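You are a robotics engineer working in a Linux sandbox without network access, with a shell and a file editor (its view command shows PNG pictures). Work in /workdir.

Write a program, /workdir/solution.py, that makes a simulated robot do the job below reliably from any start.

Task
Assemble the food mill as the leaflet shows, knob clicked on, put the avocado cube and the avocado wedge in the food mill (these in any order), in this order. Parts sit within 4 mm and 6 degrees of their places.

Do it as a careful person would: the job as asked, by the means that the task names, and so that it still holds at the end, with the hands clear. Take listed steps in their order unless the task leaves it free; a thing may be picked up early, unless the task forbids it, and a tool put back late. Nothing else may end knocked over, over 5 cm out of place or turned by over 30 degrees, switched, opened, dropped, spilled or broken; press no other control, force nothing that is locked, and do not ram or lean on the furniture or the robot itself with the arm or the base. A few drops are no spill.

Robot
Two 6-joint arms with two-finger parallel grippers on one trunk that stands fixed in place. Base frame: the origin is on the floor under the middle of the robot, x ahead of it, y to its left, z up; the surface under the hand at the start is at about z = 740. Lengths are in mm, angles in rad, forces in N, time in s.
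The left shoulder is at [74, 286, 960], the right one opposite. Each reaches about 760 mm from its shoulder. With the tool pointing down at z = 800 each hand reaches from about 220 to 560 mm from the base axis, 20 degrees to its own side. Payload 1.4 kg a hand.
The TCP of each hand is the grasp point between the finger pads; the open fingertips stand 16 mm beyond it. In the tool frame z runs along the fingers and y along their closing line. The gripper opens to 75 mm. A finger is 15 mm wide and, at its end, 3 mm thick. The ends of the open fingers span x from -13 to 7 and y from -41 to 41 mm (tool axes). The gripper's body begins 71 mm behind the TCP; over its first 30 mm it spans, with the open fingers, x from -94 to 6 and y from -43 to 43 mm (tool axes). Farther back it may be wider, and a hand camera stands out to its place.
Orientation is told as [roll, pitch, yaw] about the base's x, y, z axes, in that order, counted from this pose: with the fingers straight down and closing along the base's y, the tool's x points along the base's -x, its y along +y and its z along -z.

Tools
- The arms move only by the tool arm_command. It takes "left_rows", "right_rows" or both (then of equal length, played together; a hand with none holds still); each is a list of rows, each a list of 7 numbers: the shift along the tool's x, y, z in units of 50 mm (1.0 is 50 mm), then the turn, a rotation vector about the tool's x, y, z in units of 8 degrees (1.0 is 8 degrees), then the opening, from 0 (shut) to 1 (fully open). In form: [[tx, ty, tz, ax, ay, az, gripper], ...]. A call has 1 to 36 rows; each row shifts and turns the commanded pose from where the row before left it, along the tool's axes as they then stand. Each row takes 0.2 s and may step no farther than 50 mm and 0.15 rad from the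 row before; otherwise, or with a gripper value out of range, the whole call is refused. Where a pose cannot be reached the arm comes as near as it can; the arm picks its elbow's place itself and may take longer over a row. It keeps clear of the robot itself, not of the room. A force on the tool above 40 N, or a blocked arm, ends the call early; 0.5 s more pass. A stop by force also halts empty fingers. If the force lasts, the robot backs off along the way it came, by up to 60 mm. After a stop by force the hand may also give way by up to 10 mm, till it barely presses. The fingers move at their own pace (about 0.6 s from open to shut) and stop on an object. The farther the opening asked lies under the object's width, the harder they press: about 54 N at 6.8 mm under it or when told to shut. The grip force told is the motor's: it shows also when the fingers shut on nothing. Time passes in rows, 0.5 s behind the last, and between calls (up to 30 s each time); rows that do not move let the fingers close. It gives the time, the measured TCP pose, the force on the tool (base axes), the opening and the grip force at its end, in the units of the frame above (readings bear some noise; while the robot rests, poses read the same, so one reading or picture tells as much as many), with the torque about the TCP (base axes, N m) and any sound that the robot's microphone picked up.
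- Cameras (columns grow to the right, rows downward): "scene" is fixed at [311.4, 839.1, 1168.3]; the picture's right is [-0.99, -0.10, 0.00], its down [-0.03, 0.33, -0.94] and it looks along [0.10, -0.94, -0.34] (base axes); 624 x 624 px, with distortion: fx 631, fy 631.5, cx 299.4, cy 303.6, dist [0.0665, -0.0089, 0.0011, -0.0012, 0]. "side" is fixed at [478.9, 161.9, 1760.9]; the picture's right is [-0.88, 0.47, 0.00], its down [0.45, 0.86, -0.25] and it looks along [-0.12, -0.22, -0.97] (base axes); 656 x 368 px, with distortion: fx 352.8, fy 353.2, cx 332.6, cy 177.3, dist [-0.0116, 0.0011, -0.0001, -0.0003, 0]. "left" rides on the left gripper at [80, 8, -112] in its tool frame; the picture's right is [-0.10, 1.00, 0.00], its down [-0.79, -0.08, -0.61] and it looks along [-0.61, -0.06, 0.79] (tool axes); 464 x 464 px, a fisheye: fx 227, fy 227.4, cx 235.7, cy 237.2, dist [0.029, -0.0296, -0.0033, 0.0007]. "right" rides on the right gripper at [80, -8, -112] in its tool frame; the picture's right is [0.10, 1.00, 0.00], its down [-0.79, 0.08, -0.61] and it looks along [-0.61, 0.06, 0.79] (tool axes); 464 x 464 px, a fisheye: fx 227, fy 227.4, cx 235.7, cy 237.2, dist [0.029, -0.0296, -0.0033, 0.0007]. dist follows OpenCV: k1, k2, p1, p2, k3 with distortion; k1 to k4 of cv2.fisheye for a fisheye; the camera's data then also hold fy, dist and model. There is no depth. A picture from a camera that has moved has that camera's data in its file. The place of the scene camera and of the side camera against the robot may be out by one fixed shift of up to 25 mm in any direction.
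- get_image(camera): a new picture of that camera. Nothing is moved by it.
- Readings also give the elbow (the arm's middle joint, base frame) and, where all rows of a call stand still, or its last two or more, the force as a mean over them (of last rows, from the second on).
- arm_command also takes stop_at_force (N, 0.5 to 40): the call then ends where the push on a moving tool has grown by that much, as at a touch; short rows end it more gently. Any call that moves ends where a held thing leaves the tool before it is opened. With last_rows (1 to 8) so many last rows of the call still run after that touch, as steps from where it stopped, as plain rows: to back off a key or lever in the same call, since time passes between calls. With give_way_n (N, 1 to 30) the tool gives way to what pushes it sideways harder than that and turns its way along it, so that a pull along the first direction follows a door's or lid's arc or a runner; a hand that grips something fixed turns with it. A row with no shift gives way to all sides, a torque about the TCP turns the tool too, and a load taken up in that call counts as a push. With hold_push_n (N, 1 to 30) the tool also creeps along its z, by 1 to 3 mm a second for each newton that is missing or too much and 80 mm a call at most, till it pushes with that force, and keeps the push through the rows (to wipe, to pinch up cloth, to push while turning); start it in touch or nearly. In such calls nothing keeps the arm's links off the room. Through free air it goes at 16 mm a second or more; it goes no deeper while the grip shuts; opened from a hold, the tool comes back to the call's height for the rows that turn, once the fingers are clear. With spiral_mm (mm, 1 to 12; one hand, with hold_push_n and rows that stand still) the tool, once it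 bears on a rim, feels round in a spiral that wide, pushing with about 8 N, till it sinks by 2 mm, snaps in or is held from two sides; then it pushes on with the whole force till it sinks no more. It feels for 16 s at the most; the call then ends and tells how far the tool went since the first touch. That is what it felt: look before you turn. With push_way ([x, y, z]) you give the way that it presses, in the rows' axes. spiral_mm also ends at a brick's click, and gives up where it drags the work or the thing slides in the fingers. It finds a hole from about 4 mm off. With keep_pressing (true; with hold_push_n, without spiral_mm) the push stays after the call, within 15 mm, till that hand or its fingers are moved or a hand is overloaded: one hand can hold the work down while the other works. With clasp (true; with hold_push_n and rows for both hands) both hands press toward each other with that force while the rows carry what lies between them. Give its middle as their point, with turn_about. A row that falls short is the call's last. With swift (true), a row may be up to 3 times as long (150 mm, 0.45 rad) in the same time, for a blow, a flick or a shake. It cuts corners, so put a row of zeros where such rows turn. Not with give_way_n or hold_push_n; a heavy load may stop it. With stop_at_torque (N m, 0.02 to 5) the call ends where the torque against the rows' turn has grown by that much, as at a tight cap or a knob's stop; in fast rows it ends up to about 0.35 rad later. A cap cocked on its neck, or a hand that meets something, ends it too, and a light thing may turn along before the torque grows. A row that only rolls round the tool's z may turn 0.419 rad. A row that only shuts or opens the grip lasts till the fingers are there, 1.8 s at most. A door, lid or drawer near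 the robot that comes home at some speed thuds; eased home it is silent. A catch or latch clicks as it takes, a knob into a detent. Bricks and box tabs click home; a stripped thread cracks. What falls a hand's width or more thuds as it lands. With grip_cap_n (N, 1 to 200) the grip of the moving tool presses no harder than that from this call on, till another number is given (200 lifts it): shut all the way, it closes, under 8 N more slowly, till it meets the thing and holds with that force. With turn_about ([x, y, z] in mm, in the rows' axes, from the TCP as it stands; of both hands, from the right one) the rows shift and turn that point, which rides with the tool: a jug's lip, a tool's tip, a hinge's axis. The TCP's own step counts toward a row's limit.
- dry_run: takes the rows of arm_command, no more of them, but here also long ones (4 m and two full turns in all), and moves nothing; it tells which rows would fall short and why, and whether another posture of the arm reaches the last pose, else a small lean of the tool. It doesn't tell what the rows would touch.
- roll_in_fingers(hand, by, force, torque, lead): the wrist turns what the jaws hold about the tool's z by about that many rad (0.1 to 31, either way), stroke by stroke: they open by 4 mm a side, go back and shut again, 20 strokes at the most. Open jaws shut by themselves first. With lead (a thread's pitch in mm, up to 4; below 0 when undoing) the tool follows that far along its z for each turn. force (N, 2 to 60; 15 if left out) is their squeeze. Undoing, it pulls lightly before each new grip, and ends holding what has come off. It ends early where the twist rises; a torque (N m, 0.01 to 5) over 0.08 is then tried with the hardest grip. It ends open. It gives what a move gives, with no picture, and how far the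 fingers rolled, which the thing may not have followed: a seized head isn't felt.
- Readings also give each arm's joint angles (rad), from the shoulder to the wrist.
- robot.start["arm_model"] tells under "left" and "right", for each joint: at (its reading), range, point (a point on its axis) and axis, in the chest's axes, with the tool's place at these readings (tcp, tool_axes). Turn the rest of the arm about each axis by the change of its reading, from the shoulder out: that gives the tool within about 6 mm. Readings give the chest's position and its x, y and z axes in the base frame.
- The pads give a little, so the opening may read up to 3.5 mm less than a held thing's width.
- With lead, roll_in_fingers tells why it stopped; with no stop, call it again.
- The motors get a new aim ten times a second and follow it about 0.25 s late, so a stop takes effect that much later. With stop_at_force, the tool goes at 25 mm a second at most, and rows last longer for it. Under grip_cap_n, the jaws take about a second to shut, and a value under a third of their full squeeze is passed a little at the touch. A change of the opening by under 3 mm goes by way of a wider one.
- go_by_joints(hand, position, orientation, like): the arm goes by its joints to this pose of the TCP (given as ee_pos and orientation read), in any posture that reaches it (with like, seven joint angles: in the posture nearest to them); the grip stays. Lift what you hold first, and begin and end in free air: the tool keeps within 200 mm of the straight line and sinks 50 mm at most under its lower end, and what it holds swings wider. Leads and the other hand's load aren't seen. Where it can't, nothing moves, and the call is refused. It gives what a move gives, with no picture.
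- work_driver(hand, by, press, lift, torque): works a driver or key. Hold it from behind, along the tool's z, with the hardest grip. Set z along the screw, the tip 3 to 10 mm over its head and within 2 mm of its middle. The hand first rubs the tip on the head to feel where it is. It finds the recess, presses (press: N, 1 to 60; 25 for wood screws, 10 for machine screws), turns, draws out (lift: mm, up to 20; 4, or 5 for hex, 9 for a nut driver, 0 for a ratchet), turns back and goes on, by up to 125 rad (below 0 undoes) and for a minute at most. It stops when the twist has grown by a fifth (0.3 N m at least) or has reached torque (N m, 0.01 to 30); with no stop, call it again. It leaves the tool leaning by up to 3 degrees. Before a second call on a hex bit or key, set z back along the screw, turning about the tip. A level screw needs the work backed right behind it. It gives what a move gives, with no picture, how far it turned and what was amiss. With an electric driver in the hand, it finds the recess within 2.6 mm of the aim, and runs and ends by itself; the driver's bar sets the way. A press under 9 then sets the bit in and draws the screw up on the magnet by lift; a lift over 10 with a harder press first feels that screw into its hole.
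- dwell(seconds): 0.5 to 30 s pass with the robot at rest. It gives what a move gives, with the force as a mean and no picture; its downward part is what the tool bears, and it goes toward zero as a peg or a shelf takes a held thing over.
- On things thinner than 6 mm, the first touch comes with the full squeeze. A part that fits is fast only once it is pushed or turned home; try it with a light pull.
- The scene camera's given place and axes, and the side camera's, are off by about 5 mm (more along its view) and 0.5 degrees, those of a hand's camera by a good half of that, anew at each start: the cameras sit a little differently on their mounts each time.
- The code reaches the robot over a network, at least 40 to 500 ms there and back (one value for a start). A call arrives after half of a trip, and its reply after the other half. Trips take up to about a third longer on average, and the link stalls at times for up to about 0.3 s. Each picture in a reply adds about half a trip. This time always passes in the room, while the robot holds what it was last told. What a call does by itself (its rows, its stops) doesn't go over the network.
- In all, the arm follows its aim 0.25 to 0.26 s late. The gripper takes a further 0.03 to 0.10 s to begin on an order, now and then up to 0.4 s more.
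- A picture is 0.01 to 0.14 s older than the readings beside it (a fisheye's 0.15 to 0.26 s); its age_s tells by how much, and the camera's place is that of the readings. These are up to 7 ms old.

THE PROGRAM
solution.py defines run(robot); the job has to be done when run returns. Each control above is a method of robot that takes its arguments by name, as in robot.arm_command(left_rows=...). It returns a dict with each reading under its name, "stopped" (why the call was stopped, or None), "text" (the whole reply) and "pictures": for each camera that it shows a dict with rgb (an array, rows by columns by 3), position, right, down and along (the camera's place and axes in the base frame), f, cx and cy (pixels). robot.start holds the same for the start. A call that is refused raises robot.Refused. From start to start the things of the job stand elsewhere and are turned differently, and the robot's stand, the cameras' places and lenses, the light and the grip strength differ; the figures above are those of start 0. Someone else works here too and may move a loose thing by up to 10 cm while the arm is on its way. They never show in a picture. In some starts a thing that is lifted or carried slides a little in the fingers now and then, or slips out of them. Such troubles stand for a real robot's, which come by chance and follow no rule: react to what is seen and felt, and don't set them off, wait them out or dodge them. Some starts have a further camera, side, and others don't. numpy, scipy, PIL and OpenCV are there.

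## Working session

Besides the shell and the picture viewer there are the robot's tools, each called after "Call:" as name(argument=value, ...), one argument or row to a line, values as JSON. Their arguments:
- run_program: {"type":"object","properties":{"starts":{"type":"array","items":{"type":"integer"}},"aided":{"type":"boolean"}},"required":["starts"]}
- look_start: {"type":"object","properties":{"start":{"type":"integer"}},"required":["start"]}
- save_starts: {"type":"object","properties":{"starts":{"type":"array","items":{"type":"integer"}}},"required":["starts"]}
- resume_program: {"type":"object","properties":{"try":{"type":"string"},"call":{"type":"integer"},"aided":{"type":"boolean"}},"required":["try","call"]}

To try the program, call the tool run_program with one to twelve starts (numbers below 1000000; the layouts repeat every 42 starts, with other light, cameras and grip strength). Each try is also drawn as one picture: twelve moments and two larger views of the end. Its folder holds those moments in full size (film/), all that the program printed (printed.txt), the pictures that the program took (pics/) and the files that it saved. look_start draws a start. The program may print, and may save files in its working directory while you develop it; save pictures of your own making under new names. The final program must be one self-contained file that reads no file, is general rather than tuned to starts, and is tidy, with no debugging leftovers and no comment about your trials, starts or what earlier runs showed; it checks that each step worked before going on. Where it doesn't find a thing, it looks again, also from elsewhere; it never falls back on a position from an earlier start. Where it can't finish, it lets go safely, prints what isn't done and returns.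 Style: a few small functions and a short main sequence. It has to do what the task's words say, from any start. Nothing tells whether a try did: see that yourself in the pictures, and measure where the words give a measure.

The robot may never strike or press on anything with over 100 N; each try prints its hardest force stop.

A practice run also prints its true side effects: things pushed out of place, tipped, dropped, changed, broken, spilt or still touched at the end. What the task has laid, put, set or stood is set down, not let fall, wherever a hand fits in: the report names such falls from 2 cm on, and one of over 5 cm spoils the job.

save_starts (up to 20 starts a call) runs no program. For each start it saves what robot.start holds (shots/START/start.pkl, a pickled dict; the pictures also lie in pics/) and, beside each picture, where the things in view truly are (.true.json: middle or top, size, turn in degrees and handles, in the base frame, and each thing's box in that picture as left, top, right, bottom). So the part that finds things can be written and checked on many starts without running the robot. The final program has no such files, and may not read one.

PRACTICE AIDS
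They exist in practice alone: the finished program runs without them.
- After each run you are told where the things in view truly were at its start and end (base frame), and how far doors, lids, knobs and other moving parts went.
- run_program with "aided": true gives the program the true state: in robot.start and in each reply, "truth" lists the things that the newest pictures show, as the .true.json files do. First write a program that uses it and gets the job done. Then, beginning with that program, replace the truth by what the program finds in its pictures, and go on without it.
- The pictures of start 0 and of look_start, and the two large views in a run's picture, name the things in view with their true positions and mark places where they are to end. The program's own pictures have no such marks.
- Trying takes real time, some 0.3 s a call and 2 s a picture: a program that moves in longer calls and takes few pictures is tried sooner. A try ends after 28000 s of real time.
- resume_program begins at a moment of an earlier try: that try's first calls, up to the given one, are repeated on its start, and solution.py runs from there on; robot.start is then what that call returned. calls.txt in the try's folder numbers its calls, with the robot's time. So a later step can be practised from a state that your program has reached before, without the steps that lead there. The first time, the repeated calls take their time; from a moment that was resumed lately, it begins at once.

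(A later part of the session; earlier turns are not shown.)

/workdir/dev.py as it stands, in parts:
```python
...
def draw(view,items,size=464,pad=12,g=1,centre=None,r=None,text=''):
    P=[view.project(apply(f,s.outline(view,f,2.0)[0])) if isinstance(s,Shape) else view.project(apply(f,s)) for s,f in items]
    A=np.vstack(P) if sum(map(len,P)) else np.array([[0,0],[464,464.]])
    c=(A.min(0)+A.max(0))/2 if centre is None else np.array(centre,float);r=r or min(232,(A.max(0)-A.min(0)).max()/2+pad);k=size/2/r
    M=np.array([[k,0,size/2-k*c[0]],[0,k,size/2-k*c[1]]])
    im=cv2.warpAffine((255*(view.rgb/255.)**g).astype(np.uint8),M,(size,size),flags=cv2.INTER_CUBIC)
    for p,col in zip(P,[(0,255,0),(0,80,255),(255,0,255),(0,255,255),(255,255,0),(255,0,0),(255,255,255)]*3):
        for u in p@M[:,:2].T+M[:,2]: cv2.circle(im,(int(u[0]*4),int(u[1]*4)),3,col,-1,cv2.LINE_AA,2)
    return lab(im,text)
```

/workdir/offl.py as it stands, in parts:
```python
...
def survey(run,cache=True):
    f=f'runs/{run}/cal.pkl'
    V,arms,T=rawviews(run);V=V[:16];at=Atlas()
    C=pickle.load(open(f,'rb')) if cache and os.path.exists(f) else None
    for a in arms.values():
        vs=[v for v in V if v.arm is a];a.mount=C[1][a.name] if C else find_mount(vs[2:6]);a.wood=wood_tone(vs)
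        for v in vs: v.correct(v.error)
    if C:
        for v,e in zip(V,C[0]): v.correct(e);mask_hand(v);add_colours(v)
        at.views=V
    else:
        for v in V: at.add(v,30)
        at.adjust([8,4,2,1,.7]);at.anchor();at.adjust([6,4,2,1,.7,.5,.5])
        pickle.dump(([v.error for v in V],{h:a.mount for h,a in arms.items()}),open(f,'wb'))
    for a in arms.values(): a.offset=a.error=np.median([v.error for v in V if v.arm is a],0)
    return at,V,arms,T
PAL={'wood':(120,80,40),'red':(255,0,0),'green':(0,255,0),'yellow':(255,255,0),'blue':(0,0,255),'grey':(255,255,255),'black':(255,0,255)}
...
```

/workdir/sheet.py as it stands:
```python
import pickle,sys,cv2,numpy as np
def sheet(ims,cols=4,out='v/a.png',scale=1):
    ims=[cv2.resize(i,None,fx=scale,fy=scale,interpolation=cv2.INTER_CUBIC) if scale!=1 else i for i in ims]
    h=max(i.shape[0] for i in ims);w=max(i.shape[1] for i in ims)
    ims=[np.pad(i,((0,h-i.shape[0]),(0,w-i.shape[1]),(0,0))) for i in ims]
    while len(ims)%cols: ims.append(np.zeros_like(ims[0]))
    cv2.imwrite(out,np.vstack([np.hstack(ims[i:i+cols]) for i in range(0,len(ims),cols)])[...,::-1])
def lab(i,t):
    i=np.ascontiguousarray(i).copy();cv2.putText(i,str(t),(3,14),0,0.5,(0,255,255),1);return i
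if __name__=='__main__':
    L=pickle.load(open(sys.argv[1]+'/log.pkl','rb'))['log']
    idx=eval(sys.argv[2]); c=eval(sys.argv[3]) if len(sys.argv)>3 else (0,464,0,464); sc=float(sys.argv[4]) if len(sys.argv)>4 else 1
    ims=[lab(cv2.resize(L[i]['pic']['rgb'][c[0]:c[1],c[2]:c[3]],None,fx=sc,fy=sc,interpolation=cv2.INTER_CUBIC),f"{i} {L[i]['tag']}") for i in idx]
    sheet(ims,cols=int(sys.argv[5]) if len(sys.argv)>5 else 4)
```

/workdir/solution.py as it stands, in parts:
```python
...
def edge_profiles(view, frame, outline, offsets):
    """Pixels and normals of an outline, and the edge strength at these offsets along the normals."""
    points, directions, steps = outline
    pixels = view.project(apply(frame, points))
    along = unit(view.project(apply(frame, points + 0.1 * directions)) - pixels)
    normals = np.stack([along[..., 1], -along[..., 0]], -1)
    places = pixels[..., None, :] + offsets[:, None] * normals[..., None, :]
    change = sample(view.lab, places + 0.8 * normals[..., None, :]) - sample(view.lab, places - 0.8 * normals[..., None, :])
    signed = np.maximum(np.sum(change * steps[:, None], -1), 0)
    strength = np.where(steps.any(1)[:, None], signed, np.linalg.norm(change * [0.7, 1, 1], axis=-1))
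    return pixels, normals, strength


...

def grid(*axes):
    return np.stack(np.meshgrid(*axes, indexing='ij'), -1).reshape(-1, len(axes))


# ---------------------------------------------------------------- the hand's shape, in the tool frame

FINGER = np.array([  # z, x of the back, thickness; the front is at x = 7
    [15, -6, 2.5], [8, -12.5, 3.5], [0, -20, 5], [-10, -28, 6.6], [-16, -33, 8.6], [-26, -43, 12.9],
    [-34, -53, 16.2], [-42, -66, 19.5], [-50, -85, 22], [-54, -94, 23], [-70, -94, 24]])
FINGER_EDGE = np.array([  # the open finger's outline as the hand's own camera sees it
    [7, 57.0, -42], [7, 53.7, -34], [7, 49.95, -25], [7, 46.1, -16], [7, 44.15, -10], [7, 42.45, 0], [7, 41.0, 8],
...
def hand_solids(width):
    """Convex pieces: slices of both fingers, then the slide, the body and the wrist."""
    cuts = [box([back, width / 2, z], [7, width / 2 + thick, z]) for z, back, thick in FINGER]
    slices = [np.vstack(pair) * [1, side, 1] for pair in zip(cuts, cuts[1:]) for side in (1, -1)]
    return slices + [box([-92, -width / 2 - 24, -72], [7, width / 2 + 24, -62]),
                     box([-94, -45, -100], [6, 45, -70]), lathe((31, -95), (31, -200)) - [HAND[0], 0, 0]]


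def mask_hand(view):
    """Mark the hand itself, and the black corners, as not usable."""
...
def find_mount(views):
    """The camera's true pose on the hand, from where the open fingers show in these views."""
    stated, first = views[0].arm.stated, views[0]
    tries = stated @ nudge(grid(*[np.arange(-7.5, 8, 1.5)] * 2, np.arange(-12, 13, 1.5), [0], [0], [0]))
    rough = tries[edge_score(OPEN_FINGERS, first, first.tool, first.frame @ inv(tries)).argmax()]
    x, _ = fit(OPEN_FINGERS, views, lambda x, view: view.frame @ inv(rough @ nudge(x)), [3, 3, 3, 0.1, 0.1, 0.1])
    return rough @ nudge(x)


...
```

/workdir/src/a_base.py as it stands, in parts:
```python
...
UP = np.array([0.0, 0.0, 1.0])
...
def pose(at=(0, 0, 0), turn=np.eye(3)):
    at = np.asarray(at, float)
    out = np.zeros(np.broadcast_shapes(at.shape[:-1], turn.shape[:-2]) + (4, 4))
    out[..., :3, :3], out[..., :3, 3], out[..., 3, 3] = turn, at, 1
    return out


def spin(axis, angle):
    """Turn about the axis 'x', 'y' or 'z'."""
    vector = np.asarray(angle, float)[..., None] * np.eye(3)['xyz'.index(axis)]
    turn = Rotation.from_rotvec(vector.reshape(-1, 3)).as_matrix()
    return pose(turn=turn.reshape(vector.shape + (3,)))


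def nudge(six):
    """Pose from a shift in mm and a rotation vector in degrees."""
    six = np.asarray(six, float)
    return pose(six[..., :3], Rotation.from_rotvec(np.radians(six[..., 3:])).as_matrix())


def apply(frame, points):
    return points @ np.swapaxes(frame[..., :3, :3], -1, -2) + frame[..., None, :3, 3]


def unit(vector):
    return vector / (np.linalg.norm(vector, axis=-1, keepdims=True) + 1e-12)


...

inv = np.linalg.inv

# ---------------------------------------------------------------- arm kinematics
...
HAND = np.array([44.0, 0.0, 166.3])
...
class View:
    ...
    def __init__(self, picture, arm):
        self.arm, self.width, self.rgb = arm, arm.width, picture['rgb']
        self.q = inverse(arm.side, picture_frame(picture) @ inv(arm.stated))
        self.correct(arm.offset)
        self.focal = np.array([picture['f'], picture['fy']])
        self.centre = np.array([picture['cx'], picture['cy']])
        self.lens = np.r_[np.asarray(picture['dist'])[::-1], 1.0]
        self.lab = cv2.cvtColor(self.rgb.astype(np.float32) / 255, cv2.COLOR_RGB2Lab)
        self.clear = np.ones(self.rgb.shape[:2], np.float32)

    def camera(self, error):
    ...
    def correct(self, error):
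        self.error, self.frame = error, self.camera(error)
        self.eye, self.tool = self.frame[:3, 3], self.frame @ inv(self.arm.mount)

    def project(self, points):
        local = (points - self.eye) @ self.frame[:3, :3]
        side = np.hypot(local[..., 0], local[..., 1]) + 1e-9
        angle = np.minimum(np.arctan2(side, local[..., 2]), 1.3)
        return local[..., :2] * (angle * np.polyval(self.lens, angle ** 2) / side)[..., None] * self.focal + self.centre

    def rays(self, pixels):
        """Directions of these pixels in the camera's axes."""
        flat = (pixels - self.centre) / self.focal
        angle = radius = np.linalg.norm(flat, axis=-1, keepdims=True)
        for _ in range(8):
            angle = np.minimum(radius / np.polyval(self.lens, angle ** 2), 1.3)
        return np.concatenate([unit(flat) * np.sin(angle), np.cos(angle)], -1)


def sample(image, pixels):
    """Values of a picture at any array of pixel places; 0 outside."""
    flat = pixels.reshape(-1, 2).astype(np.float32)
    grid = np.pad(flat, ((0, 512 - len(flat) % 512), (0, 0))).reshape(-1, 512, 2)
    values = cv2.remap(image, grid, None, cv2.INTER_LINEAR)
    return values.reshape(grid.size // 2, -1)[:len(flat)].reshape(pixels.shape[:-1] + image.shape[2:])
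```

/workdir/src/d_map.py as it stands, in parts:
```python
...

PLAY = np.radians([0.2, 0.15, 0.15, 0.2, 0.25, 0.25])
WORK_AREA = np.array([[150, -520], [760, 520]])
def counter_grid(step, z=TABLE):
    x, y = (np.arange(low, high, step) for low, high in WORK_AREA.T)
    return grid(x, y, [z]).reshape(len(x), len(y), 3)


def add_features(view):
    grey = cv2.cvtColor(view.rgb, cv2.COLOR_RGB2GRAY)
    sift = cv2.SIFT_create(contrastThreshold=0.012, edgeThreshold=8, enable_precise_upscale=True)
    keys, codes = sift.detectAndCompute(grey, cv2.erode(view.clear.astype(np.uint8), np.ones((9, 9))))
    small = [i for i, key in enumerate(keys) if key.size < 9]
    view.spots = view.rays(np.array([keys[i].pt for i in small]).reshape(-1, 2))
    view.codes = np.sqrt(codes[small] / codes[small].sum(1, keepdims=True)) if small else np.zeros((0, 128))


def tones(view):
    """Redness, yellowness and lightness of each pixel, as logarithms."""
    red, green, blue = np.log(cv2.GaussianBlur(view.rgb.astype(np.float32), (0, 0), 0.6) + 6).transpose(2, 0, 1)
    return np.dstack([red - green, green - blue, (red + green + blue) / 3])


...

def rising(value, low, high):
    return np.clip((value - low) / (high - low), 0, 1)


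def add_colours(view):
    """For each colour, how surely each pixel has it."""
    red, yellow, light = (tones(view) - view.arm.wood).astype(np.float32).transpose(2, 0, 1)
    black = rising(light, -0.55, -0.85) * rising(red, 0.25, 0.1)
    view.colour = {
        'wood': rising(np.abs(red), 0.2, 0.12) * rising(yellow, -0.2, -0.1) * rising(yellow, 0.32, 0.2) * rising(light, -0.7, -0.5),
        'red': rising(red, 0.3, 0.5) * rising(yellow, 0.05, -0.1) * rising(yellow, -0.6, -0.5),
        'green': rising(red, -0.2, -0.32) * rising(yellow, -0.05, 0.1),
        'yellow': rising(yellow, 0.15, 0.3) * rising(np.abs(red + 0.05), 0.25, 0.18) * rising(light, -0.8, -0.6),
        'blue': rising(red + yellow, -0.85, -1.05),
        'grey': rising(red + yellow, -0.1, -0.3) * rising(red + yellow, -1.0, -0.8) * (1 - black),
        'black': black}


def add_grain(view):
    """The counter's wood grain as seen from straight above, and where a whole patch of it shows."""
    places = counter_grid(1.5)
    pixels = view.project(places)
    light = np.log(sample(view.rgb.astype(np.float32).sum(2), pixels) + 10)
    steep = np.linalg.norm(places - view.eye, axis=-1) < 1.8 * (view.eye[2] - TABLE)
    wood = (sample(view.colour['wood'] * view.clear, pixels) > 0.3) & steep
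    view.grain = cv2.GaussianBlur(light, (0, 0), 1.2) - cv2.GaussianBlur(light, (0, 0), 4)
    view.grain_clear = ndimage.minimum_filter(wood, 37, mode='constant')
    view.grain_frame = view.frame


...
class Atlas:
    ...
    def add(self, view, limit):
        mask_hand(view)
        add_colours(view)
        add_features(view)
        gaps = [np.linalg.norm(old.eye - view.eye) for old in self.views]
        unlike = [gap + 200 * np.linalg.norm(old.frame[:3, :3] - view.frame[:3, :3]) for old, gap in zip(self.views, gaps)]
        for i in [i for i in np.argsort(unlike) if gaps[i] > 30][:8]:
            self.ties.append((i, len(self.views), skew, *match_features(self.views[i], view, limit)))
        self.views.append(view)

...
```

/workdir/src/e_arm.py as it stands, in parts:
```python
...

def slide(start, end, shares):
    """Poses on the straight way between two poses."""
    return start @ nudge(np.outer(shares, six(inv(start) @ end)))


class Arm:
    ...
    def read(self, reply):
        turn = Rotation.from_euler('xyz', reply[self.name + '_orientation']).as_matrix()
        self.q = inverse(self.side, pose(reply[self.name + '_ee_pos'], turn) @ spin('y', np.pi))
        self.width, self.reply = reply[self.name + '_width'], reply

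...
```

```bash
cd /workdir; free -m; python3 - <<'E'
import re
p='src/a_base.py';s=open(p).read()
s=s.replace("""    return pose(six[..., :3], Rotation.from_rotvec(np.radians(six[..., 3:])).as_matrix())
""","""    turn = Rotation.from_rotvec(six[..., 3:].reshape(-1, 3), degrees=True).as_matrix()
    return pose(six[..., :3], turn.reshape(six.shape[:-1] + (3, 3)))


def six(frame):
    \"\"\"Shift in mm and rotation vector in degrees of a pose.\"\"\"
    turn = Rotation.from_matrix(frame[..., :3, :3].reshape(-1, 3, 3)).as_rotvec(degrees=True)
    return np.concatenate([frame[..., :3, 3], turn.reshape(frame.shape[:-2] + (3,))], -1)


def about(point, frame):
    \"\"\"The same move, made about another point.\"\"\"
    return pose(point) @ frame @ pose(-np.asarray(point))
""")
s=s.replace("""def spin(axis, angle):
    \"\"\"Turn about the axis 'x', 'y' or 'z'.\"\"\"
    vector = np.asarray(angle, float)[..., None] * np.eye(3)['xyz'.index(axis)]
    turn = Rotation.from_rotvec(vector.reshape(-1, 3)).as_matrix()
    return pose(turn=turn.reshape(vector.shape + (3,)))
""","""def spin(axis, angle):
    \"\"\"Turn about the axis 'x', 'y' or 'z'.\"\"\"
    i, j = {'x': (1, 2), 'y': (2, 0), 'z': (0, 1)}[axis]
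    out = np.tile(np.eye(4), np.shape(angle) + (1, 1))
    out[..., i, i] = out[..., j, j] = np.cos(angle)
    out[..., j, i], out[..., i, j] = np.sin(angle), -np.sin(angle)
    return out
""")
s=s.replace("""        self.lab = cv2.cvtColor(self.rgb.astype(np.float32) / 255, cv2.COLOR_RGB2Lab)
        self.clear = np.ones(self.rgb.shape[:2], np.float32)
""","""        self.clear = np.ones(self.rgb.shape[:2], np.uint8)
""")
s=s.replace("""    def rays(self, pixels):""","""    def lab(self, pixels):
        rgb = sample(self.rgb, pixels).astype(np.float32) / 255
        return cv2.cvtColor(rgb.reshape(1, -1, 3), cv2.COLOR_RGB2Lab).reshape(rgb.shape)

    def rays(self, pixels):""")
s=s.replace("""inv = np.linalg.inv
""","""def grid(*axes):
    return np.stack(np.meshgrid(*axes, indexing='ij'), -1).reshape(-1, len(axes))


def rising(value, low, high):
    return np.clip((value - low) / (high - low), 0, 1)


inv, norm = np.linalg.inv, np.linalg.norm
""")
s=s.replace("np.linalg.norm(","norm(")
open(p,'w').write(s)
E
cat > src/b_edges.py <<'E'
# ---------------------------------------------------------------- shapes, and fitting them to pictures

LIGHTER, LESS_RED, LESS_GREEN, ANY_EDGE = np.array([[1.0, 0, 0], [0, -1, 0], [0, 1, 0], [0, 0, 0]])


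def along(line, step):
    """Evenly spaced points on a line given by its corners."""
    line = np.asarray(line, float)
    run = np.r_[0, np.cumsum(norm(np.diff(line, axis=0), axis=1))]
    marks = np.union1d(np.linspace(0, run[-1], int(run[-1] / step) + 2), run if len(line) < 12 else [])
    return np.stack([np.interp(marks, run, column) for column in line.T], -1)


def ring(radius, z, count=64):
    angle = np.linspace(0, 2 * np.pi, count + 1)
    return np.stack([radius * np.cos(angle), radius * np.sin(angle), z + 0 * angle], -1)


def lathe(*profile, step=2.0):
    """Points on a turned body, from (radius, z) pairs."""
    return np.vstack([ring(r, z, max(int(6.3 * r / step), int(48 / step))) for r, z in along(profile, step)])


def rounded(length, width, corner, z):
    """Outline of a rectangle with round corners."""
    circle = ring(corner, z, 32)[:-1]
    line = circle + np.repeat([[1, 1, 0], [-1, 1, 0], [-1, -1, 0], [1, -1, 0]], 8, 0) * (np.array([length, width, 0]) / 2 - corner)
    return np.vstack([line, line[:1]])


def block(low, high, corner=0.0, step=2.0):
    """Points on a box with round edges."""
    points = grid(*[np.linspace(a, b, int((b - a) / step) + 2) for a, b in zip(low, high)])
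    points = points[(np.isclose(points, low) | np.isclose(points, high)).any(1)]
    core = np.clip(points, np.add(low, corner), np.subtract(high, corner))
    return core + corner * unit(points - core)


class Shape:
    """Pieces (surface points, colour, edge) and lines (corners, edge). A convex piece has an edge:
    the colour step (Lab) across its outline."""

    def __init__(self, pieces, lines=()):
        self.pieces, self.lines = pieces, list(lines)
        self.skin = np.vstack([points for points, _, _ in pieces])
        self.middle = (self.skin.min(0) + self.skin.max(0)) / 2
        self.size = norm(self.skin - self.middle, axis=1).max()

    def outline(self, view, frame, spacing=1.5):
        """Points on the edges that a view could show, their directions, and their colour steps."""
        lines, eye = list(self.lines), apply(inv(frame), view.eye[None])[0]
        for points, _, edge in self.pieces:
            if edge is not None:
                local = (points - eye) @ np.linalg.svd((points[::7].mean(0) - eye)[None])[2].T
                corners = cv2.convexHull((1000 * local[:, 1:] / local[:, :1]).astype(np.float32), returnPoints=False)[:, 0]
                line = points[np.r_[corners, corners[0]]]
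                pixels = view.project(apply(frame, line)).astype(np.float32)
                lines.append((line if cv2.contourArea(pixels, True) > 0 else line[::-1], edge))
        found = []
        for line, edge in lines:
            run = np.r_[0, np.cumsum(norm(np.diff(view.project(apply(frame, line)), axis=0), axis=1))]
            marks = np.arange(spacing / 2, run[-1], spacing)
            before, after = (np.stack([np.interp(marks + d, run, column) for column in line.T], -1) for d in (-0.3, 0.3))
            found.append(np.hstack([(before + after) / 2, unit(after - before), np.tile(edge, (len(marks), 1))]))
        return np.vstack(found)


def depth_picture(view, points):
    """For each pixel, how far it is to the nearest of these surface points."""
    depth = np.full(view.clear.shape, 1e4, np.float32)
    pixels = np.round(view.project(points)).astype(int)
    inside = ((pixels >= 0) & (pixels < depth.shape[::-1])).all(1)
    np.minimum.at(depth, (pixels[inside, 1], pixels[inside, 0]), norm(points[inside] - view.eye, axis=1).astype(np.float32))
    return cv2.dilate(cv2.erode(depth, np.ones((5, 5))), np.ones((7, 7)))


def visible(view, points, depth):
    pixels = view.project(points)
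    return (sample(view.clear, pixels) > 0) & (sample(depth, pixels, cv2.INTER_NEAREST) > norm(points - view.eye, axis=-1) - 5)


def edge_profiles(view, frame, outline, offsets):
    """Pixels and normals of an outline, and the edge strength at these offsets along the normals."""
    points, directions, edges = np.hsplit(outline, 3)
    pixels = view.project(apply(frame, points))
    way = unit(view.project(apply(frame, points + 0.1 * directions)) - pixels)
    normals = np.stack([way[..., 1], -way[..., 0]], -1)
    places = pixels[..., None, :] + offsets[:, None] * normals[..., None, :]
    change = view.lab(places + 0.8 * normals[..., None, :]) - view.lab(places - 0.8 * normals[..., None, :])
    signed = np.maximum(np.sum(change * edges[:, None], -1), 0)
    return pixels, normals, np.where(edges.any(1)[:, None], signed, norm(change * [0.7, 1, 1], axis=-1))


def nearest_edges(view, frame, outline, reach):
    """The edge in the picture that goes with each point of an outline, its normal, and a weight."""
    offsets = np.arange(-reach - 0.5, reach + 0.75, 0.5)
    pixels, normals, strength = edge_profiles(view, frame, outline, offsets)
    strength = ndimage.gaussian_filter(strength, (0.7, 0.7))
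    left, middle, right = strength[:, :-2], strength[:, 1:-1], strength[:, 2:]
    merit = middle / (middle + 8) * np.exp(-0.5 * (offsets[1:-1] / reach) ** 2) * ((middle >= left) & (middle >= right))
    best = np.arange(len(pixels)), merit.argmax(1)
    bend = np.maximum(2 * middle[best] - left[best] - right[best], 1e-3)
    offset = offsets[1:-1][best[1]] + np.clip(0.25 * (right[best] - left[best]) / bend, -0.25, 0.25)
    weight = (merit[best] > 0) * middle[best] ** 2 / (middle[best] ** 2 + 9)
    return pixels + offset[:, None] * normals, normals, weight


def fit(shapes, views, place, spread, reaches=(4, 3, 2, 1.5), others=np.zeros((0, 3))):
    """Move shapes onto the edges in the views. place(x, i, j) is the pose of shape i in view j for the
    numbers x, which start at 0 and are trusted within spread; others are points that may hide edges.
    Gives x, and for each shape and view how many outline points lie on edges and how many there are."""
    spread = np.asarray(spread, float) + 1e-4
    x, steps = np.zeros(len(spread)), np.vstack([np.zeros(len(spread)), 0.01 * np.eye(len(spread))])
    for reach in reaches:
        found = []
        for j, view in enumerate(views):
            frames = [place(x + steps, i, j) for i in range(len(shapes))]
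            depth = depth_picture(view, np.vstack([others] + [apply(f[0], s.skin) for s, f in zip(shapes, frames)]))
            for i, (shape, frame) in enumerate(zip(shapes, frames)):
                outline = shape.outline(view, frame[0])
                outline = outline[visible(view, apply(frame[0], outline[:, :3]), depth)]
                if len(outline):
                    edges, normals, weight = nearest_edges(view, frame[0], outline, reach)
                    misses = np.sum((view.project(apply(frame, outline[:, :3])) - edges) * normals, -1)
                    found.append(np.vstack([0 * weight + i * len(views) + j, weight, misses[0], 100 * (misses[1:] - misses[0])]))
        found = np.hstack(found + [np.zeros((3 + len(x), 0))])
        (slot, weight, miss), slope, change = found[:3], found[3:], np.zeros(len(x))
        for width in (reach, reach / 2, reach / 3, reach / 4):
            trust = weight / (1 + ((miss + change @ slope) / width) ** 2) ** 2
            change = -np.linalg.solve(slope * trust @ slope.T + np.diag(spread ** -2.0), slope @ (trust * miss) + x / spread ** 2)
        x = x + change
    counts = [np.bincount(slot.astype(int), w, len(shapes) * len(views)) for w in (weight * (np.abs(miss + change @ slope) < 0.8), None)]
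    return x, *np.reshape(counts, (2, len(shapes), len(views)))


def edge_score(view, frames, outline, reach=1.0):
    """How well an outline lies on edges at each of these poses."""
    strength = edge_profiles(view, frames, outline, np.array([-reach, 0, reach]))[2].max(-1)
    return np.mean(strength / (strength + 8), -1)
E
python3 - <<'E'
p='/workdir/src/a_base.py';s=open(p).read()
s=s.replace("def sample(image, pixels):","def sample(image, pixels, blend=cv2.INTER_LINEAR):").replace("""    grid = np.pad(flat, ((0, 512 - len(flat) % 512), (0, 0))).reshape(-1, 512, 2)
    values = cv2.remap(image, grid, None, cv2.INTER_LINEAR)
    return values.reshape(grid.size // 2, -1)""","""    table = np.pad(flat, ((0, 512 - len(flat) % 512), (0, 0))).reshape(-1, 512, 2)
    values = cv2.remap(image, table, None, blend)
    return values.reshape(table.size // 2, -1)""")
open(p,'w').write(s)
p='/workdir/src/d_map.py';s=open(p).read()
s=s.replace("np.linalg.norm(","norm(")
s=s.replace("""def rising(value, low, high):
    return np.clip((value - low) / (high - low), 0, 1)


""","")
a=s.index("def add_colours");b=s.index("def add_grain")
s=s[:a]+'''WOOD, RED, GREEN, YELLOW, BLUE, GREY, BLACK, EDGE = range(8)


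def colours(view):
    """How surely each pixel has each colour, or lies on an edge."""
    tone = (tones(view) - view.arm.wood).astype(np.float32)
    red, yellow, light = tone.transpose(2, 0, 1)
    black = rising(light, -0.55, -0.85) * rising(red, 0.25, 0.1)
    slope = norm(np.dstack([cv2.Sobel(tone, -1, 1, 0), cv2.Sobel(tone, -1, 0, 1)]), axis=2)
    return np.dstack([
        rising(np.abs(red), 0.2, 0.12) * rising(yellow, -0.2, -0.1) * rising(yellow, 0.32, 0.2) * rising(light, -0.7, -0.5),
        rising(red, 0.3, 0.5) * rising(yellow, 0.05, -0.1) * rising(yellow, -0.6, -0.5),
        rising(red, -0.2, -0.32) * rising(yellow, -0.05, 0.1),
        rising(yellow, 0.15, 0.3) * rising(np.abs(red + 0.05), 0.25, 0.18) * rising(light, -0.8, -0.6),
        rising(red + yellow, -0.85, -1.05),
        rising(red + yellow, -0.1, -0.3) * rising(red + yellow, -1.0, -0.8) * (1 - black),
        black, rising(slope, 0.08, 0.5)])


'''+s[b:]
s=s.replace("view.colour['wood'] * view.clear","colours(view)[..., WOOD] * view.clear").replace("        add_colours(view)\n","").replace("        mask_hand(view)\n","").replace("view.clear.astype(np.uint8)","view.clear").replace("0.25, 0.25])","0.3, 0.25])")
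open(p,'w').write(s)
p='/workdir/src/e_arm.py';s=open(p).read()
a=s.index("def six");b=s.index("def slide");s=s[:a]+s[b:]
open(p,'w').write(s)
E
cat > src/c_hand.py <<'E'
# ---------------------------------------------------------------- the hand's shape, in the tool frame

FINGER = np.array([  # z, x of the back, thickness; the front is at x = 7
    [15, -6, 2.5], [8, -12.5, 3.5], [0, -20, 5], [-10, -28, 6.6], [-16, -33, 8.6], [-26, -43, 12.9],
    [-34, -53, 16.2], [-42, -66, 19.5], [-50, -85, 22], [-54, -94, 23], [-70, -94, 24]])
FINGER_EDGE = np.array([  # the open finger's outline as the hand's own camera sees it
    [7, 57.0, -42], [7, 53.7, -34], [7, 49.95, -25], [7, 46.1, -16], [7, 44.15, -10], [7, 42.45, 0], [7, 41.0, 8],
    [7, 39.8, 14.4], [7, 37.5, 14.4], [-4.3, 37.5, 14.4], [-6.4, 37.5, 12], [-13.8, 37.5, 4], [-19.7, 37.5, -4],
    [-25.9, 37.5, -14], [-33.7, 37.5, -26]])
OPEN_FINGERS = Shape([(FINGER_EDGE, BLACK, None)], [(FINGER_EDGE[::-1], LIGHTER), (FINGER_EDGE * [1, -1, 1], LIGHTER)])


def hand_solids(width):
    """Convex pieces: slices of both fingers, then the slide, the body and the wrist."""
    cuts = [grid([back, 7], [width / 2, width / 2 + thick], [z]) for z, back, thick in FINGER]
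    slices = [np.vstack(pair) * [1, side, 1] for pair in zip(cuts, cuts[1:]) for side in (1, -1)]
    return slices + [grid([-92, 7], [-width / 2 - 24, width / 2 + 24], [-72, -62]), grid([-94, 6], [-45, 45], [-100, -70]),
                     np.vstack([ring(31, -95, 16), ring(31, -200, 16)]) - [HAND[0], 0, 0]]


def mask_hands(view, *hands):
    """Mark the black corners of a view, and these hands (pose, opening), as not usable."""
    hidden = np.ones(view.clear.shape, np.uint8)
    cv2.circle(hidden, tuple(view.centre.astype(int)), 240, 0, -1)
    for tool, width in hands:
        for solid in hand_solids(width):
            hull = cv2.convexHull(view.project(apply(tool, solid)).astype(np.float32))
            cv2.fillConvexPoly(hidden, np.round(hull).astype(np.int32), 1)
    view.clear = 1 - cv2.dilate(hidden, np.ones((4, 4)), borderValue=1, borderType=cv2.BORDER_CONSTANT)


def find_mount(views):
    """The camera's true pose on the hand, from where the open fingers show in these views."""
    stated, first = views[0].arm.stated, views[0]
    tries = stated @ nudge(grid(*[np.arange(-7.5, 8, 1.5)] * 2, np.arange(-12, 13, 1.5), [0], [0], [0]))
    outline = OPEN_FINGERS.outline(first, first.tool, 6)
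    rough = tries[edge_score(first, first.frame @ inv(tries), outline).argmax()]
    x = fit([OPEN_FINGERS], views, lambda x, i, j: views[j].frame @ inv(rough @ nudge(x)), [3, 3, 3, 0.1, 0.1, 0.1])[0]
    return rough @ nudge(x)
E
python3 - <<'E'
# colours belong with the pictures
p='/workdir/src/d_map.py';s=open(p).read()
a=s.index("def tones");b=s.index("def add_grain");blk=s[a:b];open(p,'w').write(s[:a]+s[b:])
p='/workdir/src/a_base.py';s=open(p).read();open(p,'w').write(s.rstrip()+'\n\n\n'+blk.rstrip()+'\n')
p='/workdir/offl.py';s=open(p).read()
s=s.replace("v.correct(e);mask_hand(v);add_colours(v)","v.correct(e)").replace("for v in vs: v.correct(v.error)","for v in vs: v.correct(v.error);mask_hands(v,(v.tool,v.width))")
s=s[:s.index("PAL=")]+'''PAL=np.array([(120,80,40),(255,0,0),(0,255,0),(255,255,0),(0,0,255),(255,255,255),(255,0,255),(0,0,0)])
def classes(v): return np.clip(colours(v)@PAL*v.clear[...,None],0,255).astype(np.uint8)
'''
open(p,'w').write(s)
p='/workdir/dev.py';s=open(p).read()
s=s.replace("P=[view.project(apply(f,s.outline(view,f,2.0)[0])) if isinstance(s,Shape) else view.project(apply(f,s)) for s,f in items]",
"""D=depth_picture(view,np.vstack([np.zeros((0,3))]+[apply(f,s.skin) for s,f in items if isinstance(s,Shape)]))
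    P=[apply(f,s.outline(view,f,2.0)[:,:3] if isinstance(s,Shape) else s) for s,f in items]
    P=[view.project(p[visible(view,p,D)] if isinstance(s,Shape) else p) for p,(s,f) in zip(P,items)]""")
open(p,'w').write(s)
E
cat > src/f_search.py <<'E'
# ---------------------------------------------------------------- finding the things

class Volume:
    """For each small cell of a box of space, the mean colours that the views show in its direction."""
    CELL = np.array([3.0, 3.0, 4.0])

    def __init__(self, views, low, high):
        self.low = np.asarray(low, float)
        x, y, heights = (np.arange(a, b, step) for a, b, step in zip(low, high, self.CELL))
        layer = grid(x, y, [0]).reshape(len(x), len(y), 3).astype(np.float32)
        pictures = [((255 * colours(view)).astype(np.uint8) * view.clear[..., None], 255 * view.clear) for view in views]
        self.cells = np.zeros((len(x), len(y), len(heights), 8), np.float16)
        for k, z in enumerate(heights):
            total, count = 0, 30
            for view, (picture, clear) in zip(views, pictures):
                places = layer[::4, ::4] + z * UP
                pixels = ndimage.zoom
E
rm src/f_search.py
cat > t1.py <<'E'
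from offl import *
at,V,arms,T=survey('008_start65')
old={h:a.mount for h,a in arms.items()}
for a in arms.values():
    vs=[v for v in V if v.arm is a][2:6];cl=[v.clear for v in vs];a.mount=a.stated
    for v in vs: v.clear=np.ones_like(v.clear);v.correct(v.error)
    t=time.time();m=find_mount(vs);print(six(inv(old[a.name])@m),time.time()-t)
t=time.time();c=colours(V[0]);print(time.time()-t)
P=counter_grid(3.);t=time.time();px=V[0].project(P);print(time.time()-t,P.shape)
c=(255*c).astype(np.uint8);t=time.time();s=cv2.remap(c,px.astype(np.float32),None,1);print(time.time()-t,s.shape)
E
python3 t1.py
```

```text
               total        used        free      shared  buff/cache   available
Mem:            3991         199        3897          13          37        3792
Swap:              0           0           0
[-0.   -0.02  0.04  0.    0.   -0.  ] 0.3917973041534424
[ 0.01 -0.01  0.02  0.   -0.    0.  ] 0.14199304580688477
0.022380828857421875
0.003302335739135742 (204, 347, 3)
0.0016026496887207031 (204, 347, 8)
```

```bash
cd /workdir; cat > src/f_search.py <<'E'
# ---------------------------------------------------------------- finding the things

class Volume:
    """For each small cell of a box of space, the mean colours that the views show in its direction."""
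    CELL = np.array([3.0, 3.0, 4.0])

    def __init__(self, views, low, high):
        self.low, self.views = np.asarray(low, float), views
        x, y, heights = (np.arange(a, b, step) for a, b, step in zip(low, high, self.CELL))
        pictures = [(255 * np.dstack([colours(view), np.ones(view.clear.shape)]) * view.clear[..., None]).astype(np.uint8)
                    for view in views]
        self.cells = np.zeros((len(x), len(y), len(heights), 8), np.float16)
        for k, z in enumerate(heights):
            layer, total = grid(x, y, [z]).reshape(len(x), len(y), 3), np.float32(0)
            for view, picture in zip(views, pictures):
                nearness = np.minimum(1, (250 / norm(layer - view.eye, axis=2, keepdims=True)) ** 3).astype(np.float32)
                total = total + nearness * sample(picture, view.project(layer))
            self.cells[:, :, k] = total[..., :8] / (total[..., 8:] + 10)

    def at(self, points, colour):
        cell = np.clip(np.round((points - self.low) / self.CELL).astype(int), 0, np.subtract(self.cells.shape[:3], 1))
        return self.cells[cell[..., 0], cell[..., 1], cell[..., 2], colour].astype(np.float32)
E
cat > t1.py <<'E'
from offl import *
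at,V,arms,T=survey(sys.argv[1])
t=time.time();vol=Volume(V,[150,-520,736],[760,520,852]);print(time.time()-t)
ims=[]
for z in (744,752,772,808):
    c=vol.cells[:,:,(z-736)//4].astype(np.float32)
    ims+=[lab(cv2.resize(np.clip(c@PAL,0,255).astype(np.uint8),None,fx=2.5,fy=2.5),z),cv2.resize((255*c[...,[7,7,7]]).astype(np.uint8),None,fx=2.5,fy=2.5)]
sheet(ims,2)
E
python3 t1.py 008_start86
```

```text
5.3092241287231445
```

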